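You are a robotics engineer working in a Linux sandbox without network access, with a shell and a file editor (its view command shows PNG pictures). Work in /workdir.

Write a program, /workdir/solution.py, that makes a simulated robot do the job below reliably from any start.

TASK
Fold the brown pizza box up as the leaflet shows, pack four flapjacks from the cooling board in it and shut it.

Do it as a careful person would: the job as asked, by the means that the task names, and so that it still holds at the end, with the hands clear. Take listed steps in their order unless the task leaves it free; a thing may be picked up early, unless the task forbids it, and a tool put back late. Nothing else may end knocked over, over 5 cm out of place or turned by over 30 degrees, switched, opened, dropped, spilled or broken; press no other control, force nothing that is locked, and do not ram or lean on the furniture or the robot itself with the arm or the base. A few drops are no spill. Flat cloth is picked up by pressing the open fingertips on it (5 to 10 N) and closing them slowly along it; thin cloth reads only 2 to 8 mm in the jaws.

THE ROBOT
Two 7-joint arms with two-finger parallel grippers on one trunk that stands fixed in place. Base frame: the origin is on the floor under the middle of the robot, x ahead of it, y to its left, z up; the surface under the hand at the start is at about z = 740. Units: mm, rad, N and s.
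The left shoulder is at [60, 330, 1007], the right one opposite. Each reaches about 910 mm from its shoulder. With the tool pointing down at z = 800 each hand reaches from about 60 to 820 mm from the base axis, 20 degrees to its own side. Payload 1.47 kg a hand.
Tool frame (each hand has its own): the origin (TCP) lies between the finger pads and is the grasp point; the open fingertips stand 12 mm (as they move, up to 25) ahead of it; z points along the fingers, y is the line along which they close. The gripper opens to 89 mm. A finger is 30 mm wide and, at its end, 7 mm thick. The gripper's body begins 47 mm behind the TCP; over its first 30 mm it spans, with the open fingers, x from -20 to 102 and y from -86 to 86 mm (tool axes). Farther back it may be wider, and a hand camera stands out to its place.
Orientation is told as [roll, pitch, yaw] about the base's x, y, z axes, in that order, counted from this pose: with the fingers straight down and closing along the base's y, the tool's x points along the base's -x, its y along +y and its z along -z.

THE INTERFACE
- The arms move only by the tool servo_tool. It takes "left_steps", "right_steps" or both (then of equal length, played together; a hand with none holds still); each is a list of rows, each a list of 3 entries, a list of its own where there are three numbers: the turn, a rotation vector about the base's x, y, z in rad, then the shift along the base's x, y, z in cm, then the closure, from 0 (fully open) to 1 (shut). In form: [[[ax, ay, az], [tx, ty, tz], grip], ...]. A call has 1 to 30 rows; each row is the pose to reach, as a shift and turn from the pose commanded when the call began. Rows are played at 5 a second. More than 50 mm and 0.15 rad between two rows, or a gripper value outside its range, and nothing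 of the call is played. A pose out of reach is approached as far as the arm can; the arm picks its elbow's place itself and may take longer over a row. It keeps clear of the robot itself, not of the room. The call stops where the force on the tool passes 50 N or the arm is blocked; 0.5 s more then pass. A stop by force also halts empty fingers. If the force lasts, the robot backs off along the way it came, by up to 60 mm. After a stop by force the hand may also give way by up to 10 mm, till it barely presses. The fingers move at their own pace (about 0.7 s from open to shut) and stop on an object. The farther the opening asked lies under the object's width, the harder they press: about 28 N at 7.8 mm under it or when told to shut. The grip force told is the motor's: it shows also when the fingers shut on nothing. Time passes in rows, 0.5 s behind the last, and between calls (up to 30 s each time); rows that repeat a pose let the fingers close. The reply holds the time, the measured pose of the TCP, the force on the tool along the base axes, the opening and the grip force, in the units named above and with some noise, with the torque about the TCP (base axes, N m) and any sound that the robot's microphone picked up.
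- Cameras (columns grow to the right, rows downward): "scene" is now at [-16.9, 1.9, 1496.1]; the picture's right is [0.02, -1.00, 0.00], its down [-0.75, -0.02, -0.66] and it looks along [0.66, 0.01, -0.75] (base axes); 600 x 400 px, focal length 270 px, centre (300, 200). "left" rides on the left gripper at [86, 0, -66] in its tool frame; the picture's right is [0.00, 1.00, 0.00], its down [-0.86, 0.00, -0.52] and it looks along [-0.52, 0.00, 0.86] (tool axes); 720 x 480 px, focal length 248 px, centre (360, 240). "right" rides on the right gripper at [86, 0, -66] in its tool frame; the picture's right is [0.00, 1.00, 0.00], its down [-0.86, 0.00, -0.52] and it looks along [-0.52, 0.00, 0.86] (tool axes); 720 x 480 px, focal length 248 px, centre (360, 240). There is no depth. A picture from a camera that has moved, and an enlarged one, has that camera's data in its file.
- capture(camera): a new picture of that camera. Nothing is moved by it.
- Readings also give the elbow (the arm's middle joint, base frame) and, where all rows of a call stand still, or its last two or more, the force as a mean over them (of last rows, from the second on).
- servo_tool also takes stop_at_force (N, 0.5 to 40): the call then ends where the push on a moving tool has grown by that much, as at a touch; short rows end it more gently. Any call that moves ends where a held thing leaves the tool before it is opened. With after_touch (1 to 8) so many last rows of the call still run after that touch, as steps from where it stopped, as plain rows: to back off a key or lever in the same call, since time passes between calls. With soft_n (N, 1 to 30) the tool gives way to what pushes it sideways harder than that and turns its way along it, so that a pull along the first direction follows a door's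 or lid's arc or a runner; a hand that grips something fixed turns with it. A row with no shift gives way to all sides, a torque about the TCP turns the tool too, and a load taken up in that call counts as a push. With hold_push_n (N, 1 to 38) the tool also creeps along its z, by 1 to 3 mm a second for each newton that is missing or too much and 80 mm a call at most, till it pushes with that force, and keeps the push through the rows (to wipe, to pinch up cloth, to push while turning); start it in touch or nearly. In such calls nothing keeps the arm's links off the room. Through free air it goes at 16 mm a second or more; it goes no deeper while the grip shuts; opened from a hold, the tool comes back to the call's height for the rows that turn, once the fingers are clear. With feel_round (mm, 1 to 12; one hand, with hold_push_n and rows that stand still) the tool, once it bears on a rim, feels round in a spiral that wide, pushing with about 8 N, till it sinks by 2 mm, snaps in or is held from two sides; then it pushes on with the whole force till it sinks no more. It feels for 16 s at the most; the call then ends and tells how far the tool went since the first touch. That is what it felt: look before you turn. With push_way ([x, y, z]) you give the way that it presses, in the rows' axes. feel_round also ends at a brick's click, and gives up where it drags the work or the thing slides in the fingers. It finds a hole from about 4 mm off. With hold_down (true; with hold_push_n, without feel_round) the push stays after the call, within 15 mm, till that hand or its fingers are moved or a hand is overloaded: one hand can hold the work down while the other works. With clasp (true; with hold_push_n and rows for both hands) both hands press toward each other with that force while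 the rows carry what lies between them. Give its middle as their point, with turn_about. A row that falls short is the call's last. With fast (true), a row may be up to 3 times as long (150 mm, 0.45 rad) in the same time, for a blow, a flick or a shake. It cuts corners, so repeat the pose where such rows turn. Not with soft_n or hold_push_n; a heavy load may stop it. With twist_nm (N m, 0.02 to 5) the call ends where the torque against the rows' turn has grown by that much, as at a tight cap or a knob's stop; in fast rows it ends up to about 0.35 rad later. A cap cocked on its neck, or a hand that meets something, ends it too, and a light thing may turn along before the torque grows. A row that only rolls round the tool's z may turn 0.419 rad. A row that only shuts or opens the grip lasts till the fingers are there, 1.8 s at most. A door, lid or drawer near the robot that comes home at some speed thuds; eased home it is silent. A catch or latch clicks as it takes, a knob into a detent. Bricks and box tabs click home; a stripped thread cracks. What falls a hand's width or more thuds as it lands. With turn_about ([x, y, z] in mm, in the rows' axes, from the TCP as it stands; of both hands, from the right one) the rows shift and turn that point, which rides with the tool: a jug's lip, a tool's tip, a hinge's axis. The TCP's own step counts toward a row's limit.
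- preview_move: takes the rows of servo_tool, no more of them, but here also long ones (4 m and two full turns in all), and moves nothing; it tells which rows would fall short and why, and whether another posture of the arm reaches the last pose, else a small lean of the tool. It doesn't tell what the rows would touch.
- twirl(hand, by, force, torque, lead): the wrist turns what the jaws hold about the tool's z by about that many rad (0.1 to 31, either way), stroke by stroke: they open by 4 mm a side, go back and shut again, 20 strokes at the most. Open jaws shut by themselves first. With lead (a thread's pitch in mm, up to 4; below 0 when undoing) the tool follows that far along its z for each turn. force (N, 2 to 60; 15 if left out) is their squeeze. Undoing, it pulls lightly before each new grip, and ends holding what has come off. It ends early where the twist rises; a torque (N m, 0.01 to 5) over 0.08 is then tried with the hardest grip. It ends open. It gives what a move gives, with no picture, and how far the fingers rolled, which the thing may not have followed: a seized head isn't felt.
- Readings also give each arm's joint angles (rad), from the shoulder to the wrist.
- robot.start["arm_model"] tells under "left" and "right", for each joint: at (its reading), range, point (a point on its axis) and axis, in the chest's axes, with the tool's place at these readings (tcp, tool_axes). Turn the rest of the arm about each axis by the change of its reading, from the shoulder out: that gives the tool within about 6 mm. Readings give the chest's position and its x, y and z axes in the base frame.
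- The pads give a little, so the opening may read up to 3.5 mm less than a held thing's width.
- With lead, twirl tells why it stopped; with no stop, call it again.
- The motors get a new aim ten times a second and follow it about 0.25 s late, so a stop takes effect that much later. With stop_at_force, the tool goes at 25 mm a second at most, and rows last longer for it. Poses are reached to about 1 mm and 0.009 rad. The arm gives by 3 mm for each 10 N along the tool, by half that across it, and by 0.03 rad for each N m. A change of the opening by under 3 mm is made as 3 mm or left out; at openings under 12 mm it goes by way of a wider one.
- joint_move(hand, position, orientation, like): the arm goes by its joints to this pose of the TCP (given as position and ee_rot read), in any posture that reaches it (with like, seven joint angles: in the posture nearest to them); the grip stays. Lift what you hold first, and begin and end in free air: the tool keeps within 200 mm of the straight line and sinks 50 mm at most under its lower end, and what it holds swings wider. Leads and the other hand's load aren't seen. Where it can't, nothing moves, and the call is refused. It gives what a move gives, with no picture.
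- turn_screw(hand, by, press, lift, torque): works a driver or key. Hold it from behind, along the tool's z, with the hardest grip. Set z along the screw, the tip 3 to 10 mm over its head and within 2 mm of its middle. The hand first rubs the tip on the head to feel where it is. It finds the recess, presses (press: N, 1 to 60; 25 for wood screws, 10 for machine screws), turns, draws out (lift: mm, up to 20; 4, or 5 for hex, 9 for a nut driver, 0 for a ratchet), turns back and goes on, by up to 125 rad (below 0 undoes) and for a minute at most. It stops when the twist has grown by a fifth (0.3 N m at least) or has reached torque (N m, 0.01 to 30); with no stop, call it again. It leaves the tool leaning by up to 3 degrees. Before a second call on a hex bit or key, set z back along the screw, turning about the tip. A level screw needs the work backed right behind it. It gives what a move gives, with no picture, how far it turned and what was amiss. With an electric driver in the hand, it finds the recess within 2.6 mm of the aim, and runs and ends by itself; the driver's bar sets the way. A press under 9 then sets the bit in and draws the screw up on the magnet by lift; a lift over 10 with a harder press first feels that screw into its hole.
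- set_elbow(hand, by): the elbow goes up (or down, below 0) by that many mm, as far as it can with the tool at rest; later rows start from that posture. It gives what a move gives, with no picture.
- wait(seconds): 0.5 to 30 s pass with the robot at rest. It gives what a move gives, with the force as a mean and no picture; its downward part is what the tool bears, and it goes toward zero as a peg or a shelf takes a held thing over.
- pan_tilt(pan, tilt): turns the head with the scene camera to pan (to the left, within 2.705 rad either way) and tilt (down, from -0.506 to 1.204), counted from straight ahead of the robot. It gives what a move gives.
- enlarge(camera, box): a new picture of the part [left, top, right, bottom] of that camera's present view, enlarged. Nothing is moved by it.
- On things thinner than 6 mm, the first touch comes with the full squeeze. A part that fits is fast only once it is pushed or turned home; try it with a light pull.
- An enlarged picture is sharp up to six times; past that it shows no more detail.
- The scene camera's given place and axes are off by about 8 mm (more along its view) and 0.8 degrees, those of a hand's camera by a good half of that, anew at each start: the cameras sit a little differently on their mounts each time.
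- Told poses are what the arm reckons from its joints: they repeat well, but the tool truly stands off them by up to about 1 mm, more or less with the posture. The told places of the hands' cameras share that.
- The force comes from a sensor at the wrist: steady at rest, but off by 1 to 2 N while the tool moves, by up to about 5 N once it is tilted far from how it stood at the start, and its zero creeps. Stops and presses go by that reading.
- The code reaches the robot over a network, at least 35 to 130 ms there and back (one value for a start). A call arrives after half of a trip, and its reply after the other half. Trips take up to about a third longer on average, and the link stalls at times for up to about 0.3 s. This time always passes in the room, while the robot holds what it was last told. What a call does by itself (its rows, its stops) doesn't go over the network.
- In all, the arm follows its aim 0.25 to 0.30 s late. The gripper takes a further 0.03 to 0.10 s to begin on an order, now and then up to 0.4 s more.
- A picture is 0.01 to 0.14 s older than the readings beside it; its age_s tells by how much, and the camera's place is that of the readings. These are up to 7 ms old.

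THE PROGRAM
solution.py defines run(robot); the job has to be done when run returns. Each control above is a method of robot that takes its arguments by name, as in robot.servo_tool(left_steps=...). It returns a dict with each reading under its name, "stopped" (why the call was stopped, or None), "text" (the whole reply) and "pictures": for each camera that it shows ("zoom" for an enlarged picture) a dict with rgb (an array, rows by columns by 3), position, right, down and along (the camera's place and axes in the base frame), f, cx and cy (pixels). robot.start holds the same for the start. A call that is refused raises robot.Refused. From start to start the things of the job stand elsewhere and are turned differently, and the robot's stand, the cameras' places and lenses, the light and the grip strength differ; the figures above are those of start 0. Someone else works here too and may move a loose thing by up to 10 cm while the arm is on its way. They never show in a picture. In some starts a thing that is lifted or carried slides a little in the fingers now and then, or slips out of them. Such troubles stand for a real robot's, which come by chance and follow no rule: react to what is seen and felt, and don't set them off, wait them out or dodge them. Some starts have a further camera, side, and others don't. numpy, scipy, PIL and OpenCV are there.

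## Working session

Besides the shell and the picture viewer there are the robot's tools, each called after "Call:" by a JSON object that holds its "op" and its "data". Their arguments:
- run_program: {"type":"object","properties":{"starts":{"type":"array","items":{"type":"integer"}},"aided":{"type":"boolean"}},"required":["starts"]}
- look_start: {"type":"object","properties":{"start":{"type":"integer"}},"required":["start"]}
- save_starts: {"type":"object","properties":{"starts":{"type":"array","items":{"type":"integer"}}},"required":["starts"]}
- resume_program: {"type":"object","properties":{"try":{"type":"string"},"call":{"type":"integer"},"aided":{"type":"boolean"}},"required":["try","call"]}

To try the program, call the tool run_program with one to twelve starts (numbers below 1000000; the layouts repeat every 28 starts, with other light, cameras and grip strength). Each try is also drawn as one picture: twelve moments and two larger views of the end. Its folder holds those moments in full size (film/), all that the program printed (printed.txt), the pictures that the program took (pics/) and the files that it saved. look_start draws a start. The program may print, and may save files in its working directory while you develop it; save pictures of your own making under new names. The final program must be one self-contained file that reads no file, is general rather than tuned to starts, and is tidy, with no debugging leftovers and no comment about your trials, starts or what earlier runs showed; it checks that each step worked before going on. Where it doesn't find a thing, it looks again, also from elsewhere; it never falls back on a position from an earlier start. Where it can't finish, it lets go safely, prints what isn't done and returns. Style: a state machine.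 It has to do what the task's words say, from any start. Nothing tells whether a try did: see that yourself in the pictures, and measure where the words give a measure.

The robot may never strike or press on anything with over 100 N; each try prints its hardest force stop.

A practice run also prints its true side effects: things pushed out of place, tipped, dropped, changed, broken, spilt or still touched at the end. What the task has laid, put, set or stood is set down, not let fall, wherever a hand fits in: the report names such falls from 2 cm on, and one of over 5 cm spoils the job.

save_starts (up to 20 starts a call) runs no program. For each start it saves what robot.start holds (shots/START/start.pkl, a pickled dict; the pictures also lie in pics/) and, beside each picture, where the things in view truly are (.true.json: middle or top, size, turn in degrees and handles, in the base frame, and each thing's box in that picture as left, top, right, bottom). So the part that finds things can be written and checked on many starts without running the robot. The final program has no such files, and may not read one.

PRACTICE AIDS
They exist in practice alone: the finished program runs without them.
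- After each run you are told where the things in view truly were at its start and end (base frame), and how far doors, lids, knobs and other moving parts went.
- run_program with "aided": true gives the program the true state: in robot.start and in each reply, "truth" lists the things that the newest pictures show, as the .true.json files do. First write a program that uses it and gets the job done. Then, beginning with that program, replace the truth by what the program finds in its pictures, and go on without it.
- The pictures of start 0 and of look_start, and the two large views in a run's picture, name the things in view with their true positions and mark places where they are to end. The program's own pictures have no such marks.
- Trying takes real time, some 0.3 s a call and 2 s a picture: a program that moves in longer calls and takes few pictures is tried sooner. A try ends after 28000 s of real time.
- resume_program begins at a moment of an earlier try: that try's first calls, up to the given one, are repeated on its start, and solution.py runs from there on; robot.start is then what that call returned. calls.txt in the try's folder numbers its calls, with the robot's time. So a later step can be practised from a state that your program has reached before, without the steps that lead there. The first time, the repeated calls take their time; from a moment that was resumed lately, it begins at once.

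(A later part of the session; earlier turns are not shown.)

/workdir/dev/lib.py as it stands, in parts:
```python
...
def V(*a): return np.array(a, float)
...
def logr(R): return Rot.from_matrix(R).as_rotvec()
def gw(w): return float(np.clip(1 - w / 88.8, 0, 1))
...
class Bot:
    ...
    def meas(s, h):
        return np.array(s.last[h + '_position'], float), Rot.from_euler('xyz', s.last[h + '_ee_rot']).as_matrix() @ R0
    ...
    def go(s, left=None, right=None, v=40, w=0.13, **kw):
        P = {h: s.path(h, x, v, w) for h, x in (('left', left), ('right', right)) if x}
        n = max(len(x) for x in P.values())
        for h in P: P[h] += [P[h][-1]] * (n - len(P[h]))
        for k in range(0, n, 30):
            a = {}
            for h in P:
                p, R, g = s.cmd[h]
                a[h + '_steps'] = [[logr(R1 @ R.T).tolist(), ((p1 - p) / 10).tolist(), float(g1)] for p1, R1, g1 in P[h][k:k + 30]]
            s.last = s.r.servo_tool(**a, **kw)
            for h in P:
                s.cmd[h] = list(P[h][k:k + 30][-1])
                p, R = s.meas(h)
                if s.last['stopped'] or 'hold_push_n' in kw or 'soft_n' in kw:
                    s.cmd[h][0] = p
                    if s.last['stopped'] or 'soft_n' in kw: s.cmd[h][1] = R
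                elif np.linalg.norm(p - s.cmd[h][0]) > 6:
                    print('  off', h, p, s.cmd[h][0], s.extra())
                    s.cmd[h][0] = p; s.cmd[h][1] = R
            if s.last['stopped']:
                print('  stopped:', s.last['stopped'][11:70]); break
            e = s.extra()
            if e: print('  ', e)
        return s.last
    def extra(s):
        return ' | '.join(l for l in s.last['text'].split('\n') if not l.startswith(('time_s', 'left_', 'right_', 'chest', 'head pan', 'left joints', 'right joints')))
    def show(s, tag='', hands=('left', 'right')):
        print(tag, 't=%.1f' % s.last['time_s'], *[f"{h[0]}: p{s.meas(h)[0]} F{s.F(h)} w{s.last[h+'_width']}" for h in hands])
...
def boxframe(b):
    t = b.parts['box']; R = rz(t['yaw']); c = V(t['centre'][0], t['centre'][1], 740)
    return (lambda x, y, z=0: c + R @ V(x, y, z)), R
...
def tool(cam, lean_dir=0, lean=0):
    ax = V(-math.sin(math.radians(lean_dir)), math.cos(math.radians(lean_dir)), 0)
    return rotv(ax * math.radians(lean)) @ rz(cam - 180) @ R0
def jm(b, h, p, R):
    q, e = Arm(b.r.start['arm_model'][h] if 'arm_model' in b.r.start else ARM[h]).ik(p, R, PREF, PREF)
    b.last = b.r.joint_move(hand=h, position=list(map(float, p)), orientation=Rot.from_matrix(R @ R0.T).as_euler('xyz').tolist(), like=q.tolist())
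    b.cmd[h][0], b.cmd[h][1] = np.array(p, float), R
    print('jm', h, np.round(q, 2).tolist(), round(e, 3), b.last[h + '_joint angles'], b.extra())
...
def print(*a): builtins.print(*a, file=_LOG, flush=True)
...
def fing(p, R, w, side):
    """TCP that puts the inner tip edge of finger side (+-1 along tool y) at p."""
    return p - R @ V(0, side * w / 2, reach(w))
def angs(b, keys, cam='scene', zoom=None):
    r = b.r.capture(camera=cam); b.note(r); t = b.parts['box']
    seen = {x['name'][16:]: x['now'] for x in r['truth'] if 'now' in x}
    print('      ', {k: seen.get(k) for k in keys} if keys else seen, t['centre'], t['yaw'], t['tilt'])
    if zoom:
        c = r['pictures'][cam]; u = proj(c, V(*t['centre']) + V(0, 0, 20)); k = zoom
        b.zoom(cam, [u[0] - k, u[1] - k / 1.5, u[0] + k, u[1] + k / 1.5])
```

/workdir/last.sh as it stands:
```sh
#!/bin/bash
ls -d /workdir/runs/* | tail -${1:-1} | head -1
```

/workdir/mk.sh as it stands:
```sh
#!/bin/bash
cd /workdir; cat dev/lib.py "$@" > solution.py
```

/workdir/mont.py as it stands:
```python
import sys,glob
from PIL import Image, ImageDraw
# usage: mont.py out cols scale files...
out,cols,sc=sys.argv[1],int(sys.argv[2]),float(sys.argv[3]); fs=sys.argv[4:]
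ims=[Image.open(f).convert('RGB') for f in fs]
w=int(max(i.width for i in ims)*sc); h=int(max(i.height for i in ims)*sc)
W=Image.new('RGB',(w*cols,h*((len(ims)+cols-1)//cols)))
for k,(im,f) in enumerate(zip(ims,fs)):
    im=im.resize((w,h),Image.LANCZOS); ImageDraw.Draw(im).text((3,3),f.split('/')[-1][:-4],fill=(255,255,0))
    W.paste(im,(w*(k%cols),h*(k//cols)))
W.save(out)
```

Call:
{"op": "run_program", "data": {"starts": [15], "aided": true}}

```text
start 15: the program ran to its end; ended at 83 s after 48 calls; force stops 0; side effects: bake box is still touched; picture: runs/009_start15/film.png
truly, at the start (base frame, mm): brown pizza box middle [583.0, -182.0, 741.0], turned 177.0 degrees; flapjack middle [599.0, 164.0, 759.0], turned 126.0 degrees; brown pizza box inside top [583.0, -184.0, 743.0], turned 177.0 degrees; flapjack middle [733.0, 242.0, 759.0], turned 123.0 degrees; flapjack middle [545.0, 105.0, 759.0], turned 119.0 degrees; flapjack middle [678.0, 182.0, 759.0], turned 116.0 degrees; cooling board middle [639.0, 174.0, 745.0], turned 120.0 degrees; brown pizza box right side middle [477.0, -177.0, 741.0], turned to -0.0 degrees (shut 90.0, open 0.0); brown pizza box right back ear middle [473.0, -277.0, 741.0], turned to 0.0 degrees (shut 90.0, open 0.0); brown pizza box right front ear middle [483.0, -75.0, 741.0], turned to -0.0 degrees (shut 90.0, open 0.0); brown pizza box back wall middle [578.0, -283.0, 741.0], turned to -0.0 degrees (shut 90.0, open 0.0); brown pizza box inner wall middle [591.0, -28.0, 741.0], turned to 0.0 degrees (shut 90.0, open 0.0); brown pizza box right lid wing middle [478.0, -377.0, 741.0], turned to 0.0 degrees (shut 90.0, open 0.0); brown pizza box front wall middle [588.0, -82.0, 741.0], turned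 to -0.0 degrees (shut 90.0, open 0.0); brown pizza box wall top middle [589.0, -54.0, 741.0], turned to -0.0 degrees (shut 90.0, open 0.0); brown pizza box lid middle [573.0, -379.0, 741.0], turned to 0.0 degrees (shut 90.0, open 0.0)
truly, at the end (base frame, mm): brown pizza box middle [587.0, -186.0, 742.0], turned 177.0 degrees; flapjack middle [599.0, 164.0, 759.0], turned 126.0 degrees; brown pizza box inside top [587.0, -188.0, 743.0], turned 177.0 degrees; flapjack middle [733.0, 242.0, 759.0], turned 123.0 degrees; flapjack middle [545.0, 105.0, 759.0], turned 119.0 degrees; flapjack middle [678.0, 182.0, 759.0], turned 116.0 degrees; brown pizza box front wall middle [591.0, -85.0, 742.0], turned to 0.0 degrees (shut 90.0, open 0.0); brown pizza box right side middle [481.0, -181.0, 742.0], turned to 0.8 degrees (shut 90.0, open 0.0); brown pizza box wall top middle [593.0, -58.0, 742.0], turned to -0.0 degrees (shut 90.0, open 0.0); brown pizza box right back ear middle [477.0, -281.0, 742.0], turned to 0.0 degrees (shut 90.0, open 0.0); brown pizza box inner wall middle [594.0, -31.0, 742.0], turned to -0.0 degrees (shut 90.0, open 0.0); brown pizza box back wall middle [582.0, -286.0, 742.0], turned to -0.0 degrees (shut 90.0, open 0.0); brown pizza box left front ear middle [697.0, -89.0, 742.0], turned to 0.0 degrees (shut 90.0, open 0.0); brown pizza box right front ear middle [486.0, -78.0, 742.0], turned to 0.0 degrees (shut 90.0, open 0.0); brown pizza box left side middle [692.0, -191.0, 742.0], turned to 0.0 degrees (shut 90.0, open 0.0); brown pizza box right lid wing middle [482.0, -380.0, 742.0], turned to 0.0 degrees (shut 90.0, open 0.0)
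truly, parts that move: brown pizza box right side turns from 90 (shut) to 0 (open) degrees: -0 at the start, -0 to 3.4 on the way, 0.8 at the end; brown pizza box right back ear turns from 90 (shut) to 0 (open) degrees: 0 at the start, 0 to 0 on the way, 0 at the end; brown pizza box right front ear turns from 90 (shut) to 0 (open) degrees: -0 at the start, -0 to -0 on the way, 0 at the end; brown pizza box back wall turns from 90 (shut) to 0 (open) degrees: -0 at the start, -0 to -0 on the way, -0 at the end; brown pizza box inner wall turns from 90 (shut) to 0 (open) degrees: 0 at the start, 0 to 0 on the way, -0 at the end; brown pizza box right lid wing turns from 90 (shut) to 0 (open) degrees: 0 at the start, 0 to 0 on the way, 0 at the end; brown pizza box front wall turns from 90 (shut) to 0 (open) degrees: -0 at the start, -0 to -0 on the way, 0 at the end; brown pizza box wall top turns from 90 (shut) to 0 (open) degrees: -0 at the start, -0 to -0 on the way, -0 at the end
```

```bash
cd /workdir; R=$(./last.sh); tail -n +4 $R/log.txt | cut -c1-170;  python3 mont.py pics/m.png 2 1 $R/pics/*zoom.png
```

```text
left touch t=15.6 l: p[ 586.3 -118.9  769.3] F[0.5 0.2 0.6] w0.0 r: p[ 478.6 -211.4  768.6] F[-0.3  0.1  0. ] w70.0
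left press t=17.8 l: p[ 587.7 -120.4  769. ] F[-7.3  7.7 25.3] w0.0 r: p[ 478.1 -211.2  769. ] F[-0.1  0.1  0.1] w70.0
  stopped: row 6 (right hand): the force on the tool changed by as muc
right touch t=19.5 l: p[ 587.8 -120.5  769. ] F[-7.1  7.4 25.2] w0.0 r: p[ 479.4 -211.3  761.2] F[ 0.5 -0.6  2. ] w70.0
134 [135.1  -0.3  -0.2] F [2.2 0.  3.5] L [ 7.4 -6.6 24.9] [-0.   0.2  0.2]
131 [132.5  -0.5  -0.4] F [2.3 0.1 3.5] L [ 7.2 -6.6 25. ] [-0.   0.2  0.2]
129 [129.7  -0.2  -0.3] F [2.2 0.4 3.4] L [ 7.2 -6.6 25. ] [-0.   0.2  0.2]
128 [128.5  -0.2  -0.3] F [2.  0.3 3.3] L [ 7.2 -6.7 25.1] [-0.   0.2  0.2]
127 [128.   -0.1  -0.6] F [ 2.4 -0.3  3.4] L [ 7.2 -6.6 24.9] [-0.   0.2  0.2]
126 [127.7  -0.1  -0.8] F [ 3.6 -0.4  3.4] L [ 6.8 -6.5 24.9] [-0.   0.3  0.3]
125 [127.1  -0.2  -0.8] F [5.4 0.6 4.5] L [ 6.7 -6.3 24.6] [-0.1  0.4  0.3]
       {'right side': -0.0, 'right front ear': 0.0} [585.0, -184.0, 741.0] 177.0 0
3 [126.4   0.9  -0.1] F [ 3.3  0.6 -0.3] L [ 5.2 -5.  24.2] [-0.2  0.2  0.3]
       {'right side': 0.2, 'right front ear': 0.0} [586.0, -185.0, 741.0] 177.0 0
6 [126.3   0.8   2.4] F [ 2.8  1.1 -1.2] L [ 4.9 -4.9 24.2] [-0.2  0.1  0.3]
       {'right side': 3.4, 'right front ear': 0.0} [586.0, -185.0, 742.0] 177.0 0
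10 [123.6  -0.1   7.7] F [ 0.4  0.  -0.4] L [ 4.8 -4.6 23.9] [-0.1 -0.1  0.2]
       {'right side': 0.8, 'right front ear': 0.0} [586.0, -185.0, 742.0] 177.0 0
20 [122.1   0.3  15. ] F [ 0.4 -0.1 -0.2] L [ 5.3 -5.  24.2] [-0.1 -0.1  0.1]
       {'right side': 0.8, 'right front ear': 0.0} [586.0, -185.0, 742.0] 177.0 0
40 [113.7   0.2  26.8] F [0.6 0.2 0.3] L [ 4.3 -4.1 23.1] [-0.1 -0.1  0.1]
       {'right side': 0.8, 'right front ear': 0.0} [586.0, -185.0, 742.0] 177.0 0
60 [100.4   0.6  27.1] F [ 0.3 -0.2 -0.1] L [ 4.9 -5.  23.9] [-0.1 -0.1  0.1]
       {'right side': 0.8, 'right front ear': 0.0} [586.0, -185.0, 742.0] 177.0 0
92 [92.   0.2 27.9] F [ 0.1  0.  -0.1] L [ 4.8 -4.7 23.9] [-0.1 -0.1  0.1]
       {'right side': 0.8, 'right front ear': 0.0} [586.0, -185.0, 742.0] 177.0 0
83 [83.   0.2 27.6] F [ 0.2 -0.2 -0.2] L [ 4.7 -4.7 24.3] [-0.1 -0.1  0.2]
       {'right side': 0.8, 'right front ear': 0.0} [586.0, -185.0, 742.0] 177.0 0
back [109.9   0.2  27.9] F [ 0.3 -0.4  0. ] L [ 4.8 -4.8 24.1] [-0.1 -0.1  0.1]
       {'right side': 0.8, 'right front ear': 0.0} [586.0, -185.0, 742.0] 177.0 0
       {'right side': 0.8, 'right front ear': 0.0} [586.0, -185.0, 742.0] 177.0 0
70 [70.   0.5 28.3] F [ 0.4  0.4 -0.4] L [ 3.6 -3.9 23.3] [-0.1 -0.1  0.2]
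       {'right side': 0.8, 'right front ear': 0.0} [586.0, -185.0, 742.0] 177.0 0
back [105.7   0.4  27.8] F [ 0.3  0.  -0.2] L [ 3.4 -3.7 23.1] [-0.1 -0.1  0.2]
       {'right side': 0.8, 'right front ear': 0.0} [586.0, -185.0, 742.0] 177.0 0
55 [55.2 -0.1 28. ] F [ 0.3 -0.1 -0.1] L [ 3.5 -3.5 23.2] [-0.1 -0.1  0.2]
       {'right side': 0.8, 'right front ear': 0.0} [586.0, -186.0, 742.0] 177.0 0
back [105.2   1.   27.7] F [0.4 0.1 0.3] L [ 3.5 -3.6 24.1] [-0.1 -0.1  0.1]
       {'right side': 0.8, 'right front ear': 0.0} [586.0, -186.0, 742.0] 177.0 0
       {'right side': 0.8, 'right front ear': 0.0} [587.0, -186.0, 742.0] 177.0 0
```

```bash
cd /workdir; cat >> dev/lib.py <<'E'
def hold(b, h, n):
    b.go(**{h: [(None,)] * 8}, hold_push_n=n, hold_down=True, push_way=[0, 0, -1])
    for k in range(2):
        F = b.F(h) * V(1, 1, 0)
        b.go(**{h: [(b.cmd[h][0] + F * 0.3,)] * 3}, hold_push_n=n, hold_down=True, push_way=[0, 0, -1]); b.show('hold', [h])
E
cat > dev/e2.py <<'E'
def run(robot):
    b = Bot(robot)
    B, RB = boxframe(b)
    Rr = RB @ tool(90, 0, 4); Rl = RB @ tool(-90, -90, 20)
    jm(b, 'left', V(500, 100, 950), Rl)
    jm(b, 'right', V(500, -250, 950), Rr)
    tip = lambda p, R: p - R @ V(0, 0, 24.5)
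    W = 70
    sd = np.sign((RB.T @ Rr)[0, 1])
    f = lambda x, z: fing(B(x, 35, z), Rr, W, sd)
    b.go(left=[(tip(B(0, -55, 60), Rl), Rl, 1), (tip(B(0, -55, 12), Rl), Rl, 1)], right=[(f(136, 60), Rr, gw(W)), (f(136, 8), Rr, gw(W))])
    b.go(left=[(tip(B(0, -55, 0), Rl), Rl, 1)], v=2, stop_at_force=4); b.show('left touch')
    hold(b, 'left', 32)
    b.go(right=[(f(134, -5),)], v=2, stop_at_force=3); b.show('right touch')
    z0 = b.meas('right')[0][2] - f(0, 0)[2]
    def sh(t):
        print(t, RB.T @ (b.meas('right')[0] - f(0, 0)), 'F', RB.T @ b.F('right'), 'L', RB.T @ b.F('left'), np.round(logr(b.meas('right')[1] @ Rr.T) * 57.3, 1))
    K = ('right side', 'right front ear')
    for x in (128, 125, 122):
        b.go(right=[(f(x, z0 - 1),)], v=1); sh(x)
    angs(b, K)
    x0 = 122
    for th in (3, 6, 10, 15, 20, 30, 40, 60):
        t = math.radians(th)
        b.go(right=[(f(x0 - 48.5 * (1 - math.cos(t)), z0 - 1 + min(28, 48.5 * math.sin(t))),)], v=2); sh(th)
        angs(b, K)
    for x in (92, 83):
        b.go(right=[(f(x, 28),)], v=3); sh(x); angs(b, K)
    b.go(right=[(f(110, 28),)], v=5); sh('back'); angs(b, K)
    b.last = robot.wait(seconds=10); angs(b, K, zoom=70)
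    for x in (70, 55):
        b.go(right=[(f(x, 28),)], v=3); sh(x); angs(b, K, zoom=70)
        b.go(right=[(f(105, 28),)], v=5); sh('back'); angs(b, K)
    b.last = robot.wait(seconds=20); angs(b, K, zoom=70)
E
./mk.sh dev/e2.py
```

```text
(no output)
```

Call:
{"op": "run_program", "data": {"starts": [15], "aided": true}}

```text
start 15: the program ran to its end; ended at 85 s after 50 calls; force stops 0; side effects: bake box is still touched; picture: runs/010_start15/film.png
truly, at the start (base frame, mm): brown pizza box middle [583.0, -182.0, 741.0], turned 177.0 degrees; flapjack middle [599.0, 164.0, 759.0], turned 126.0 degrees; brown pizza box inside top [583.0, -184.0, 743.0], turned 177.0 degrees; flapjack middle [733.0, 242.0, 759.0], turned 123.0 degrees; flapjack middle [545.0, 105.0, 759.0], turned 119.0 degrees; flapjack middle [678.0, 182.0, 759.0], turned 116.0 degrees; cooling board middle [639.0, 174.0, 745.0], turned 120.0 degrees; brown pizza box right side middle [477.0, -177.0, 741.0], turned to -0.0 degrees (shut 90.0, open 0.0); brown pizza box right back ear middle [473.0, -277.0, 741.0], turned to 0.0 degrees (shut 90.0, open 0.0); brown pizza box right front ear middle [483.0, -75.0, 741.0], turned to -0.0 degrees (shut 90.0, open 0.0); brown pizza box back wall middle [578.0, -283.0, 741.0], turned to -0.0 degrees (shut 90.0, open 0.0); brown pizza box inner wall middle [591.0, -28.0, 741.0], turned to 0.0 degrees (shut 90.0, open 0.0); brown pizza box right lid wing middle [478.0, -377.0, 741.0], turned to 0.0 degrees (shut 90.0, open 0.0); brown pizza box front wall middle [588.0, -82.0, 741.0], turned to -0.0 degrees (shut 90.0, open 0.0); brown pizza box wall top middle [589.0, -54.0, 741.0], turned to -0.0 degrees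 (shut 90.0, open 0.0); brown pizza box lid middle [573.0, -379.0, 741.0], turned to 0.0 degrees (shut 90.0, open 0.0)
truly, at the end (base frame, mm): brown pizza box middle [587.0, -185.0, 742.0], turned 178.0 degrees; flapjack middle [599.0, 164.0, 759.0], turned 126.0 degrees; brown pizza box inside top [587.0, -187.0, 743.0], turned 178.0 degrees; flapjack middle [733.0, 242.0, 759.0], turned 123.0 degrees; flapjack middle [545.0, 105.0, 759.0], turned 119.0 degrees; flapjack middle [678.0, 182.0, 759.0], turned 116.0 degrees; brown pizza box front wall middle [591.0, -85.0, 742.0], turned to 0.0 degrees (shut 90.0, open 0.0); brown pizza box right side middle [481.0, -181.0, 742.0], turned to 0.1 degrees (shut 90.0, open 0.0); brown pizza box wall top middle [592.0, -57.0, 742.0], turned to -0.0 degrees (shut 90.0, open 0.0); brown pizza box right back ear middle [477.0, -281.0, 742.0], turned to 0.0 degrees (shut 90.0, open 0.0); brown pizza box inner wall middle [593.0, -30.0, 742.0], turned to -0.0 degrees (shut 90.0, open 0.0); brown pizza box back wall middle [582.0, -286.0, 742.0], turned to -0.0 degrees (shut 90.0, open 0.0); brown pizza box left front ear middle [696.0, -88.0, 742.0], turned to 0.0 degrees (shut 90.0, open 0.0); brown pizza box right front ear middle [486.0, -79.0, 742.0], turned to 0.0 degrees (shut 90.0, open 0.0); brown pizza box left side middle [692.0, -190.0, 742.0], turned to 0.0 degrees (shut 90.0, open 0.0); brown pizza box right lid wing middle [483.0, -381.0, 742.0], turned to 0.0 degrees (shut 90.0, open 0.0)
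truly, parts that move: brown pizza box right side turns from 90 (shut) to 0 (open) degrees: -0 at the start, -0 to 14.1 on the way, 0.1 at the end; brown pizza box right back ear turns from 90 (shut) to 0 (open) degrees: 0 at the start, 0 to 0 on the way, 0 at the end; brown pizza box right front ear turns from 90 (shut) to 0 (open) degrees: -0 at the start, -0 to -0 on the way, 0 at the end; brown pizza box back wall turns from 90 (shut) to 0 (open) degrees: -0 at the start, -0.1 to -0 on the way, -0 at the end; brown pizza box inner wall turns from 90 (shut) to 0 (open) degrees: 0 at the start, 0 to 0 on the way, -0 at the end; brown pizza box right lid wing turns from 90 (shut) to 0 (open) degrees: 0 at the start, 0 to 0 on the way, 0 at the end; brown pizza box front wall turns from 90 (shut) to 0 (open) degrees: -0 at the start, -0 to -0 on the way, 0 at the end; brown pizza box wall top turns from 90 (shut) to 0 (open) degrees: -0 at the start, -0 to -0 on the way, -0 at the end
```

```bash
cd /workdir; R=$(./last.sh); tail -n +4 $R/log.txt | cut -c1-170;  python3 mont.py pics/m.png 2 1 $R/pics/*zoom.png
```

```text
left touch t=15.7 l: p[ 586.3 -118.7  769.4] F[0.2 0.5 0.7] w0.0 r: p[ 478.9 -211.5  769. ] F[-0.1  0.   0.1] w70.0
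hold t=19.0 l: p[ 588.2 -120.7  768.6] F[-3.3  3.6 31.3] w0.0
hold t=20.2 l: p[ 588.1 -120.6  768.6] F[-1.6  1.7 31. ] w0.0
  stopped: row 6 (right hand): the force on the tool changed by as muc
right touch t=22.0 l: p[ 588.1 -120.6  768.6] F[-1.5  1.8 31.2] w0.0 r: p[ 478.8 -211.2  760.9] F[-0.4 -0.1  0. ] w70.0
128 [127.9   0.3  -0.4] F [ 2.  -0.3  2.4] L [ 1.6 -1.4 31. ] [-0.2  0.1  0.1]
125 [126.4   0.2  -0.8] F [5.  0.2 4.1] L [ 1.5 -1.4 30.8] [-0.1  0.5  0.2]
122 [125.7  -0.   -1.2] F [8.4 1.2 4.8] L [ 1.2 -1.3 30.7] [-0.2  0.9  0.3]
       {'right side': -0.0, 'right front ear': 0.0} [585.0, -185.0, 741.0] 177.0 0
3 [125.7   0.4  -1. ] F [7.9 0.4 0.7] L [ 1.1 -1.3 30.8] [-0.3  0.7  0.3]
       {'right side': 0.0, 'right front ear': 0.0} [586.0, -185.0, 742.0] 177.0 0
6 [125.9   0.5   1.2] F [ 7.2  0.2 -0.5] L [ 1.1 -1.3 30.7] [-0.4  0.6  0.3]
       {'right side': 2.4, 'right front ear': 0.0} [586.0, -185.0, 742.0] 177.0 0
10 [125.2   0.6   4.7] F [ 7.5  0.3 -0.7] L [ 1.2 -1.1 30.6] [-0.4  0.6  0.3]
       {'right side': 6.5, 'right front ear': 0.0} [586.0, -185.0, 742.0] 177.0 0
15 [124.4   0.8   7.9] F [ 7.6  0.5 -1.7] L [ 1.2 -1.3 31. ] [-0.4  0.6  0.3]
       {'right side': 10.4, 'right front ear': 0.0} [586.0, -185.0, 742.0] 177.0 0
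  off right [ 491.4 -213.4  772.5] [ 495.8 -212.5  776.5] 
20 [123.4   1.2  11.4] F [ 7.4  0.5 -1.8] L [ 1.  -1.3 30.8] [-0.4  0.6  0.3]
       {'right side': 14.1, 'right front ear': 0.0} [587.0, -185.0, 742.0] 178.0 0
  off right [ 504.8 -212.1  788.3] [ 499.4 -212.7  784.1] 
30 [110.1  -0.8  27.2] F [ 0.6  0.1 -0.1] L [ 1.  -1.2 30.8] [-0.3 -0.1 -0. ]
       {'right side': 0.1, 'right front ear': 0.0} [587.0, -185.0, 742.0] 178.0 0
40 [110.5   0.2  26.6] F [ 0.3 -0.2 -0.3] L [ 1.  -1.3 31. ] [-0.3 -0.1 -0. ]
       {'right side': 0.1, 'right front ear': 0.0} [587.0, -185.0, 742.0] 178.0 0
60 [97.6 -0.1 26.3] F [ 0.4 -0.5  0.2] L [ 0.9 -1.3 31.1] [-0.3 -0.1  0.1]
       {'right side': 0.1, 'right front ear': 0.0} [587.0, -185.0, 742.0] 178.0 0
92 [92.2 -0.1 27.4] F [ 0.3 -0.4 -0.1] L [ 1.2 -1.2 31.3] [-0.3  0.   0.1]
       {'right side': 0.1, 'right front ear': 0.0} [587.0, -185.0, 742.0] 178.0 0
83 [83.4  0.4 27.4] F [ 0.5  0.1 -0.4] L [ 1.2 -1.2 31.2] [-0.3  0.  -0. ]
       {'right side': 0.1, 'right front ear': 0.0} [587.0, -185.0, 742.0] 178.0 0
back [110.2   0.3  28. ] F [ 0.1 -0.1  0.1] L [ 1.  -1.1 30.8] [-0.3 -0.1 -0. ]
       {'right side': 0.1, 'right front ear': 0.0} [587.0, -185.0, 742.0] 178.0 0
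       {'right side': 0.1, 'right front ear': 0.0} [587.0, -185.0, 742.0] 178.0 0
70 [70.1 -0.4 27.6] F [0.1 0.1 0. ] L [ 0.7 -1.1 30.8] [-0.3  0.  -0. ]
       {'right side': 0.1, 'right front ear': 0.0} [587.0, -185.0, 742.0] 178.0 0
back [105.5   0.5  27.8] F [ 0.4  0.1 -0.1] L [ 0.5 -1.  30.5] [-0.3 -0.1 -0. ]
       {'right side': 0.1, 'right front ear': 0.0} [587.0, -185.0, 742.0] 178.0 0
55 [54.8  0.2 27.2] F [0.3 0.1 0.2] L [ 0.9 -1.4 30.9] [-0.3  0.  -0. ]
       {'right side': 0.1, 'right front ear': 0.0} [587.0, -185.0, 742.0] 178.0 0
back [105.    0.6  27.9] F [-0.1  0.3  0.1] L [ 0.5 -1.2 30.6] [-0.3 -0.1 -0. ]
       {'right side': 0.1, 'right front ear': 0.0} [587.0, -185.0, 742.0] 178.0 0
       {'right side': 0.1, 'right front ear': 0.0} [587.0, -185.0, 742.0] 178.0 0
```

```bash
cd /workdir; sed -i "s/elif np.linalg.norm(p - s.cmd\[h\]\[0\]) > 6:/elif h + ' hand out of reach' in s.last['text']:/" dev/lib.py; ./mk.sh dev/e2.py
```

```text
(no output)
```

Call:
{"op": "run_program", "data": {"starts": [15], "aided": true}}

```text
start 15: the program ran to its end; ended at 85 s after 50 calls; force stops 0; side effects: bake box is still touched; picture: runs/011_start15/film.png
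truly, at the start (base frame, mm): brown pizza box middle [583.0, -182.0, 741.0], turned 177.0 degrees; flapjack middle [599.0, 164.0, 759.0], turned 126.0 degrees; brown pizza box inside top [583.0, -184.0, 743.0], turned 177.0 degrees; flapjack middle [733.0, 242.0, 759.0], turned 123.0 degrees; flapjack middle [545.0, 105.0, 759.0], turned 119.0 degrees; flapjack middle [678.0, 182.0, 759.0], turned 116.0 degrees; cooling board middle [639.0, 174.0, 745.0], turned 120.0 degrees; brown pizza box right side middle [477.0, -177.0, 741.0], turned to -0.0 degrees (shut 90.0, open 0.0); brown pizza box right back ear middle [473.0, -277.0, 741.0], turned to 0.0 degrees (shut 90.0, open 0.0); brown pizza box right front ear middle [483.0, -75.0, 741.0], turned to -0.0 degrees (shut 90.0, open 0.0); brown pizza box back wall middle [578.0, -283.0, 741.0], turned to -0.0 degrees (shut 90.0, open 0.0); brown pizza box inner wall middle [591.0, -28.0, 741.0], turned to 0.0 degrees (shut 90.0, open 0.0); brown pizza box right lid wing middle [478.0, -377.0, 741.0], turned to 0.0 degrees (shut 90.0, open 0.0); brown pizza box front wall middle [588.0, -82.0, 741.0], turned to -0.0 degrees (shut 90.0, open 0.0); brown pizza box wall top middle [589.0, -54.0, 741.0], turned to -0.0 degrees (shut 90.0, open 0.0); brown pizza box lid middle [573.0, -379.0, 741.0], turned to 0.0 degrees (shut 90.0, open 0.0)
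truly, at the end (base frame, mm): brown pizza box middle [586.0, -185.0, 742.0], turned 177.0 degrees; flapjack middle [599.0, 164.0, 759.0], turned 126.0 degrees; brown pizza box inside top [586.0, -187.0, 743.0], turned 177.0 degrees; flapjack middle [733.0, 242.0, 759.0], turned 123.0 degrees; flapjack middle [545.0, 105.0, 759.0], turned 119.0 degrees; flapjack middle [678.0, 182.0, 759.0], turned 116.0 degrees; brown pizza box front wall middle [591.0, -84.0, 742.0], turned to 0.0 degrees (shut 90.0, open 0.0); brown pizza box right side middle [481.0, -180.0, 742.0], turned to 0.1 degrees (shut 90.0, open 0.0); brown pizza box wall top middle [592.0, -57.0, 742.0], turned to -0.0 degrees (shut 90.0, open 0.0); brown pizza box right back ear middle [476.0, -280.0, 742.0], turned to 0.0 degrees (shut 90.0, open 0.0); brown pizza box inner wall middle [593.0, -30.0, 742.0], turned to -0.0 degrees (shut 90.0, open 0.0); brown pizza box back wall middle [582.0, -286.0, 742.0], turned to -0.0 degrees (shut 90.0, open 0.0); brown pizza box left front ear middle [696.0, -88.0, 742.0], turned to 0.0 degrees (shut 90.0, open 0.0); brown pizza box right front ear middle [486.0, -78.0, 742.0], turned to 0.0 degrees (shut 90.0, open 0.0); brown pizza box left side middle [692.0, -190.0, 742.0], turned to 0.0 degrees (shut 90.0, open 0.0); brown pizza box right lid wing middle [482.0, -380.0, 742.0], turned to 0.0 degrees (shut 90.0, open 0.0)
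truly, parts that move: brown pizza box right side turns from 90 (shut) to 0 (open) degrees: -0 at the start, -0 to 14.2 on the way, 0.1 at the end; brown pizza box right back ear turns from 90 (shut) to 0 (open) degrees: 0 at the start, 0 to 0 on the way, 0 at the end; brown pizza box right front ear turns from 90 (shut) to 0 (open) degrees: -0 at the start, -0 to -0 on the way, 0 at the end; brown pizza box back wall turns from 90 (shut) to 0 (open) degrees: -0 at the start, -0.1 to -0 on the way, -0 at the end; brown pizza box inner wall turns from 90 (shut) to 0 (open) degrees: 0 at the start, 0 to 0 on the way, -0 at the end; brown pizza box right lid wing turns from 90 (shut) to 0 (open) degrees: 0 at the start, 0 to 0 on the way, 0 at the end; brown pizza box front wall turns from 90 (shut) to 0 (open) degrees: -0 at the start, -0 to 0.1 on the way, 0 at the end; brown pizza box wall top turns from 90 (shut) to 0 (open) degrees: -0 at the start, -0 to -0 on the way, -0 at the end
```

```bash
cd /workdir; R=$(./last.sh); tail -n +19 $R/log.txt | cut -c1-170;  python3 mont.py pics/m.png 2 1 $R/pics/*zoom.png
```

```text
15 [125.1  -0.2   7.5] F [ 7.5  1.  -2. ] L [ 2.1 -1.4 31.7] [-0.1  0.6  0.4]
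       {'right side': 10.0, 'right front ear': 0.0} [586.0, -185.0, 742.0] 177.0 0
20 [123.9  -0.2  11.9] F [ 7.2  0.4 -2.4] L [ 1.2 -1.2 31.3] [-0.3  0.5  0.4]
       {'right side': 14.2, 'right front ear': 0.0} [586.0, -185.0, 742.0] 177.0 0
30 [115.2   0.   23. ] F [0.3 0.1 0.1] L [ 1.1 -1.  31.1] [-0.1 -0.1  0.2]
       {'right side': 0.1, 'right front ear': 0.0} [586.0, -185.0, 742.0] 177.0 0
40 [110.1  -0.5  27. ] F [ 0.5 -0.3  0.1] L [ 1.3 -1.1 31.3] [-0.1 -0.1  0.2]
       {'right side': 0.1, 'right front ear': 0.0} [586.0, -185.0, 742.0] 177.0 0
60 [97.5 -0.8 26.9] F [ 0.3 -0.1  0.1] L [ 1.4 -1.3 31.7] [-0.1 -0.1  0.2]
       {'right side': 0.1, 'right front ear': 0.0} [586.0, -185.0, 742.0] 177.0 0
92 [91.9 -0.1 27.5] F [ 0.1 -0.1  0.5] L [ 1.2 -1.2 31.3] [-0.1 -0.1  0.1]
       {'right side': 0.1, 'right front ear': 0.0} [586.0, -185.0, 742.0] 177.0 0
83 [82.6 -0.2 27.8] F [-0.   0.1  0. ] L [ 0.9 -0.8 31.2] [-0.1 -0.1  0.2]
       {'right side': 0.1, 'right front ear': 0.0} [586.0, -185.0, 742.0] 177.0 0
back [110.    0.   27.7] F [ 0.2  0.1 -0.1] L [ 1.1 -0.9 31.2] [-0.1 -0.1  0.2]
       {'right side': 0.1, 'right front ear': 0.0} [586.0, -185.0, 742.0] 177.0 0
       {'right side': 0.1, 'right front ear': 0.0} [586.0, -185.0, 742.0] 177.0 0
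70 [69.9 -0.5 27.9] F [0.4 0.  0.1] L [ 0.8 -0.9 31.1] [-0.1 -0.1  0.2]
       {'right side': 0.1, 'right front ear': 0.0} [586.0, -185.0, 742.0] 177.0 0
back [105.    0.1  27.5] F [ 0.4  0.1 -0.2] L [ 0.5 -0.9 31. ] [-0.1 -0.1  0.2]
       {'right side': 0.1, 'right front ear': 0.0} [586.0, -185.0, 742.0] 177.0 0
55 [55.  -0.3 27.8] F [0.2 0.1 0.1] L [ 0.8 -1.  31.2] [-0.1 -0.1  0.2]
       {'right side': 0.1, 'right front ear': 0.0} [586.0, -185.0, 742.0] 177.0 0
back [104.4   0.4  27.8] F [-0.1  0.2  0.1] L [ 0.7 -0.9 30.9] [-0.1 -0.1  0.1]
       {'right side': 0.1, 'right front ear': 0.0} [586.0, -185.0, 742.0] 177.0 0
       {'right side': 0.1, 'right front ear': 0.0} [586.0, -185.0, 742.0] 177.0 0
```

```bash
cd /workdir; python3 - <<'E'
s=open('dev/e2.py').read()
a=s.index("    for x in (128, 125, 122)")
s=s[:a]+'''    for x in (128, 122, 117):
        b.go(right=[(f(x, z0 - 1),)], v=1); sh(x)
    angs(b, K)
    for th in (5, 10, 15, 20, 25, 30, 40, 50):
        t = math.radians(th); r = 48.5 - 11
        b.go(right=[(f(79.5 + r * math.cos(t) - 2 * math.sin(t), z0 - 1 + (r + 4) * math.sin(t) + 2 * min(1, th / 10)),)], v=2); sh(th)
        angs(b, K)
    b.go(right=[(f(135, 30),), (f(135, 5),)], v=5); sh('back'); angs(b, K, zoom=70)
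    for x, z in ((120, 8), (105, 20), (95, 28), (83, 28)):
        b.go(right=[(f(x, z),)], v=3); sh(x); angs(b, K)
    b.go(right=[(f(120, 28),)], v=5); sh('back'); angs(b, K)
    b.last = robot.wait(seconds=10); angs(b, K, zoom=70)
    for x in (70, 55, 45):
        b.go(right=[(f(x, 28),)], v=3); sh(x); angs(b, K, zoom=70)
        b.go(right=[(f(110, 28),)], v=5); sh('back'); angs(b, K)
    b.last = robot.wait(seconds=20); angs(b, K, zoom=70)
'''
s=s.replace("K = ('right side', 'right front ear')","K = ('right side',)")
open('dev/e2.py','w').write(s)
E
./mk.sh dev/e2.py
```

```text
(no output)
```

Call:
{"op": "run_program", "data": {"starts": [15], "aided": true}}

```text
start 15: the program ran to its end; ended at 104 s after 62 calls; force stops 0; side effects: bake box is still touched; picture: runs/012_start15/film.png
truly, at the start (base frame, mm): brown pizza box middle [583.0, -182.0, 741.0], turned 177.0 degrees; flapjack middle [599.0, 164.0, 759.0], turned 126.0 degrees; brown pizza box inside top [583.0, -184.0, 743.0], turned 177.0 degrees; flapjack middle [733.0, 242.0, 759.0], turned 123.0 degrees; flapjack middle [545.0, 105.0, 759.0], turned 119.0 degrees; flapjack middle [678.0, 182.0, 759.0], turned 116.0 degrees; cooling board middle [639.0, 174.0, 745.0], turned 120.0 degrees; brown pizza box right side middle [477.0, -177.0, 741.0], turned to -0.0 degrees (shut 90.0, open 0.0); brown pizza box right back ear middle [473.0, -277.0, 741.0], turned to 0.0 degrees (shut 90.0, open 0.0); brown pizza box right front ear middle [483.0, -75.0, 741.0], turned to -0.0 degrees (shut 90.0, open 0.0); brown pizza box back wall middle [578.0, -283.0, 741.0], turned to -0.0 degrees (shut 90.0, open 0.0); brown pizza box inner wall middle [591.0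, -28.0, 741.0], turned to 0.0 degrees (shut 90.0, open 0.0); brown pizza box right lid wing middle [478.0, -377.0, 741.0], turned to 0.0 degrees (shut 90.0, open 0.0); brown pizza box front wall middle [588.0, -82.0, 741.0], turned to -0.0 degrees (shut 90.0, open 0.0); brown pizza box wall top middle [589.0, -54.0, 741.0], turned to -0.0 degrees (shut 90.0, open 0.0); brown pizza box lid middle [573.0, -379.0, 741.0], turned to 0.0 degrees (shut 90.0, open 0.0)
truly, at the end (base frame, mm): brown pizza box middle [595.0, -183.0, 741.0], turned -179.0 degrees; flapjack middle [599.0, 164.0, 759.0], turned 126.0 degrees; brown pizza box inside top [595.0, -185.0, 743.0], turned -179.0 degrees; flapjack middle [733.0, 242.0, 759.0], turned 123.0 degrees; flapjack middle [545.0, 105.0, 759.0], turned 119.0 degrees; flapjack middle [678.0, 182.0, 759.0], turned 116.0 degrees; brown pizza box right side middle [504.0, -185.0, 764.0], turned to 65.8 degrees (shut 90.0, open 0.0); brown pizza box front wall middle [593.0, -82.0, 742.0], turned to 0.0 degrees (shut 90.0, open 0.0); brown pizza box wall top middle [593.0, -55.0, 742.0], turned to -0.0 degrees (shut 90.0, open 0.0); brown pizza box right back ear middle [505.0, -285.0, 763.0], turned to 0.0 degrees (shut 90.0, open 0.0); brown pizza box inner wall middle [592.0, -28.0, 742.0], turned to -0.0 degrees (shut 90.0, open 0.0); brown pizza box right front ear middle [502.0, -82.0, 763.0], turned to 0.0 degrees (shut 90.0, open 0.0); brown pizza box left front ear middle [699.0, -79.0, 742.0], turned to 0.0 degrees (shut 90.0, open 0.0); brown pizza box back wall middle [597.0, -284.0, 741.0], turned to -0.0 degrees (shut 90.0, open 0.0); brown pizza box left side middle [701.0, -181.0, 742.0], turned to 0.0 degrees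 (shut 90.0, open 0.0); brown pizza box right lid wing middle [503.0, -384.0, 742.0], turned to 0.0 degrees (shut 90.0, open 0.0)
truly, parts that move: brown pizza box right side turns from 90 (shut) to 0 (open) degrees: -0 at the start, -0 to 130.3 on the way, 65.8 at the end; brown pizza box right back ear turns from 90 (shut) to 0 (open) degrees: 0 at the start, 0 to 0 on the way, 0 at the end; brown pizza box right front ear turns from 90 (shut) to 0 (open) degrees: -0 at the start, -0 to -0 on the way, 0 at the end; brown pizza box back wall turns from 90 (shut) to 0 (open) degrees: -0 at the start, -0.1 to -0 on the way, -0 at the end; brown pizza box inner wall turns from 90 (shut) to 0 (open) degrees: 0 at the start, 0 to 0 on the way, -0 at the end; brown pizza box right lid wing turns from 90 (shut) to 0 (open) degrees: 0 at the start, 0 to 0 on the way, 0 at the end; brown pizza box front wall turns from 90 (shut) to 0 (open) degrees: -0 at the start, -0 to -0 on the way, 0 at the end; brown pizza box wall top turns from 90 (shut) to 0 (open) degrees: -0 at the start, -0 to -0 on the way, -0 at the end
```

```bash
cd /workdir; R=$(./last.sh); tail -n +9 $R/log.txt | cut -c1-170;  python3 mont.py pics/m.png 3 0.8 $R/pics/*zoom.png
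```

```text
128 [128.2  -0.4  -0.3] F [ 1.2 -0.   2.3] L [ 2.7 -1.7 31.8] [-0.1  0.1  0.1]
122 [125.8  -0.6  -1.5] F [8.8 1.7 6.5] L [ 2.4 -1.5 31.6] [-0.1  0.9  0.4]
117 [124.1  -0.3  -2. ] F [13.3  2.   8.1] L [ 1.7 -1.  31.2] [-0.   1.5  0.3]
       {'right side': -0.0} [586.0, -185.0, 741.0] 177.0 0
5 [122.8   0.6  -0.4] F [ 9.   1.5 -0.1] L [ 0.5 -2.  31.5] [-0.1  1.   0.3]
       {'right side': 1.1} [588.0, -184.0, 742.0] 178.0 0
10 [122.3   0.6   4. ] F [ 9.2  3.1 -0.9] L [ 0.9 -2.3 31.8] [-0.2  0.9  0.4]
       {'right side': 6.4} [588.0, -184.0, 742.0] 178.0 0
15 [121.4   0.8   7.4] F [ 9.3  2.1 -1.8] L [ 0.7 -2.1 31.6] [-0.2  1.   0.4]
       {'right side': 10.7} [589.0, -185.0, 742.0] 178.0 0
20 [120.7   1.   10.4] F [ 9.4  3.1 -2.1] L [ 0.4 -2.1 31.5] [-0.2  1.   0.4]
       {'right side': 14.2} [589.0, -185.0, 742.0] 178.0 0
25 [119.2   1.   13.9] F [ 9.9  3.3 -1.5] L [ 0.1 -1.8 31.2] [-0.2  1.   0.5]
       {'right side': 18.4} [589.0, -185.0, 742.0] 178.0 0
30 [117.1   0.8  18.3] F [10.7  3.7 -0.1] L [-0.  -1.8 30.9] [-0.2  1.2  0.5]
       {'right side': 24.1} [589.0, -185.0, 742.0] 178.0 0
40 [113.1   1.3  24.4] F [10.1  3.8  2. ] L [-0.2 -1.7 31.3] [-0.1  1.2  0.5]
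       {'right side': 33.0} [589.0, -185.0, 741.0] 178.0 0
50 [107.3   1.   31.5] F [11.   4.1  4.5] L [-0.4 -1.4 30.9] [-0.2  1.3  0.5]
       {'right side': 43.8} [589.0, -185.0, 741.0] 178.0 0
back [135.1  -0.5   4.7] F [ 0.  -0.1  0.2] L [-0.2 -1.9 31.6] [0.  0.1 0. ]
       {'right side': 17.6} [589.0, -185.0, 742.0] 178.0 0
120 [120.5  -0.2   7.5] F [ 2.5  1.  -0.1] L [-0.4 -1.8 31.2] [0.  0.2 0.2]
       {'right side': 17.7} [589.0, -185.0, 742.0] 178.0 0
105 [110.4   0.3  18.6] F [13.1  3.2  5.4] L [-1.7 -1.4 30.5] [-0.1  1.2  0.8]
       {'right side': 34.6} [591.0, -184.0, 741.0] 179.0 0
95 [97.  -0.6 28.1] F [7.  0.7 3.5] L [-1.6 -1.5 30.7] [0.1 0.6 0.5]
       {'right side': 58.7} [591.0, -184.0, 741.0] 179.0 0
83 [84.2 -1.1 28.2] F [ 4.3 -0.4  2.1] L [-1.6 -1.6 30.6] [0.1 0.3 0.3]
       {'right side': 75.6} [591.0, -184.0, 741.0] 179.0 0
back [119.6  -0.4  27.2] F [ 0.5 -0.2  0.2] L [-1.6 -1.6 31.1] [ 0.1 -0.1  0.1]
       {'right side': 36.0} [592.0, -184.0, 741.0] 179.0 0
       {'right side': 36.0} [591.0, -184.0, 741.0] 179.0 0
70 [70.2 -0.4 28.7] F [2.2 0.  1.9] L [-2.1 -2.8 31.8] [-0.2  0.3  0.3]
       {'right side': 98.2} [595.0, -183.0, 741.0] -179.0 0
back [109.9   0.2  27.5] F [0.3 0.1 0.1] L [-2.  -3.  31.7] [-0.3 -0.2  0.2]
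       {'right side': 49.7} [595.0, -183.0, 741.0] -179.0 0
55 [57.3 -1.4 26.3] F [ 5.4 -0.7 -0.8] L [-2.3 -2.6 31.9] [-0.3  0.3  0.4]
       {'right side': 114.1} [595.0, -183.0, 741.0] -179.0 0
back [109.8  -0.1  27.5] F [ 0.2  0.  -0.2] L [-2.1 -2.6 31.7] [-0.3 -0.2  0.2]
       {'right side': 56.9} [595.0, -183.0, 742.0] -179.0 0
45 [46.4 -0.6 27.2] F [ 4.4 -0.4  0.3] L [-1.6 -3.3 32.4] [-0.3  0.2  0.3]
       {'right side': 130.3} [595.0, -183.0, 741.0] -179.0 0
back [109.6  -0.1  27.6] F [ 0.2  0.2 -0.1] L [-2.3 -2.6 31.7] [-0.3 -0.2  0.2]
       {'right side': 65.8} [595.0, -183.0, 741.0] -179.0 0
       {'right side': 65.8} [595.0, -183.0, 741.0] -179.0 0
```

```bash
cd /workdir; tail -5 runs/012_start15/calls.txt; cat > dev/e3.py <<'E'
def run(robot):
    b = Bot(robot)
    angs(b, ('right side',))
    B, RB = boxframe(b)
    Rr = RB @ tool(90, 0, 0)
    K = ('right side',)
    f = lambda x, z: B(x, 35, z + 24.5)
    def sh(t):
        print(t, RB.T @ (b.meas('right')[0] - f(0, 0)), 'F', RB.T @ b.F('right'), 'L', RB.T @ b.F('left'), b.extra())
    b.go(right=[(b.cmd['right'][0] + V(0, 0, 40),), (f(125, 70), Rr, 1), (f(125, 70),), (f(125, 32),)])
    def arc(th, r=36):
        t = math.radians(th)
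        return f(81.5 + r * math.cos(t) + 7 + 1.5 * math.sin(t), 1.5 + r * math.sin(t) - 1.5 * math.cos(t))
    b.go(right=[(arc(t),) for t in range(70, 131, 10)], v=4); sh(130); angs(b, K)
    for k in range(2):
        b.last = robot.wait(seconds=20); sh('wait')
    b.go(right=[(arc(t),) for t in range(130, 59, -10)], v=4); sh('back'); angs(b, K)
    for top in (150, 165, 175, 185):
        b.go(right=[(arc(t),) for t in list(range(70, top, 10)) + [top]], v=4); sh(top); angs(b, K, zoom=70)
        b.go(right=[(arc(t),) for t in range(top, 59, -10)], v=8); sh('back'); angs(b, K)
E
./mk.sh dev/e3.py
```

```text
58 83.0 s servo_tool
59 83.0 s capture
60 103.6 s wait
61 103.6 s capture
62 103.7 s enlarge
```

Call:
{"op": "resume_program", "data": {"try": "012_start15", "call": 60, "aided": true}}

```text
start 15: the program ran to its end; ended at 187 s after 28 calls; force stops 0; side effects: bake box is still touched; picture: runs/013_start15/film.png
truly, at the start (base frame, mm): brown pizza box middle [583.0, -182.0, 741.0], turned 177.0 degrees; flapjack middle [599.0, 164.0, 759.0], turned 126.0 degrees; brown pizza box inside top [583.0, -184.0, 743.0], turned 177.0 degrees; flapjack middle [733.0, 242.0, 759.0], turned 123.0 degrees; flapjack middle [545.0, 105.0, 759.0], turned 119.0 degrees; flapjack middle [678.0, 182.0, 759.0], turned 116.0 degrees; cooling board middle [639.0, 174.0, 745.0], turned 120.0 degrees; brown pizza box right side middle [477.0, -177.0, 741.0], turned to -0.0 degrees (shut 90.0, open 0.0); brown pizza box right back ear middle [473.0, -277.0, 741.0], turned to 0.0 degrees (shut 90.0, open 0.0); brown pizza box right front ear middle [483.0, -75.0, 741.0], turned to -0.0 degrees (shut 90.0, open 0.0); brown pizza box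 back wall middle [578.0, -283.0, 741.0], turned to -0.0 degrees (shut 90.0, open 0.0); brown pizza box inner wall middle [591.0, -28.0, 741.0], turned to 0.0 degrees (shut 90.0, open 0.0); brown pizza box right lid wing middle [478.0, -377.0, 741.0], turned to 0.0 degrees (shut 90.0, open 0.0); brown pizza box front wall middle [588.0, -82.0, 741.0], turned to -0.0 degrees (shut 90.0, open 0.0); brown pizza box wall top middle [589.0, -54.0, 741.0], turned to -0.0 degrees (shut 90.0, open 0.0); brown pizza box lid middle [573.0, -379.0, 741.0], turned to 0.0 degrees (shut 90.0, open 0.0)
truly, at the end (base frame, mm): brown pizza box middle [595.0, -184.0, 741.0], turned -179.0 degrees; flapjack middle [599.0, 164.0, 759.0], turned 126.0 degrees; brown pizza box inside top [595.0, -185.0, 743.0], turned -179.0 degrees; flapjack middle [733.0, 242.0, 759.0], turned 123.0 degrees; flapjack middle [545.0, 105.0, 759.0], turned 119.0 degrees; flapjack middle [678.0, 182.0, 759.0], turned 116.0 degrees; brown pizza box front wall middle [593.0, -83.0, 742.0], turned to 0.0 degrees (shut 90.0, open 0.0); brown pizza box right side middle [515.0, -186.0, 766.0], turned to 92.4 degrees (shut 90.0, open 0.0); brown pizza box right back ear middle [500.0, -280.0, 766.0], turned to -40.0 degrees (shut 90.0, open 0.0); brown pizza box wall top middle [592.0, -56.0, 742.0], turned to -0.0 degrees (shut 90.0, open 0.0); brown pizza box inner wall middle [592.0, -29.0, 742.0], turned to -0.0 degrees (shut 90.0, open 0.0); brown pizza box right front ear middle [494.0, -91.0, 766.0], turned to -40.0 degrees (shut 90.0, open 0.0); brown pizza box left front ear middle [698.0, -79.0, 742.0], turned to 0.0 degrees (shut 90.0, open 0.0); brown pizza box left side middle [701.0, -181.0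, 742.0], turned to 0.0 degrees (shut 90.0, open 0.0); brown pizza box back wall middle [598.0, -284.0, 742.0], turned to 0.0 degrees (shut 90.0, open 0.0); brown pizza box right lid wing middle [505.0, -385.0, 742.0], turned to 0.0 degrees (shut 90.0, open 0.0)
truly, parts that move: brown pizza box right side turns from 90 (shut) to 0 (open) degrees: -0 at the start, -0 to 161.5 on the way, 92.4 at the end; brown pizza box right back ear turns from 90 (shut) to 0 (open) degrees: 0 at the start, -78.9 to 0 on the way, -40 at the end; brown pizza box right front ear turns from 90 (shut) to 0 (open) degrees: -0 at the start, -78.9 to -0 on the way, -40 at the end; brown pizza box back wall turns from 90 (shut) to 0 (open) degrees: -0 at the start, -0.1 to -0 on the way, 0 at the end; brown pizza box inner wall turns from 90 (shut) to 0 (open) degrees: 0 at the start, 0 to 0 on the way, -0 at the end; brown pizza box right lid wing turns from 90 (shut) to 0 (open) degrees: 0 at the start, 0 to 0 on the way, 0 at the end; brown pizza box front wall turns from 90 (shut) to 0 (open) degrees: -0 at the start, -0 to -0 on the way, 0 at the end; brown pizza box wall top turns from 90 (shut) to 0 (open) degrees: -0 at the start, -0 to -0 on the way, -0 at the end
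```

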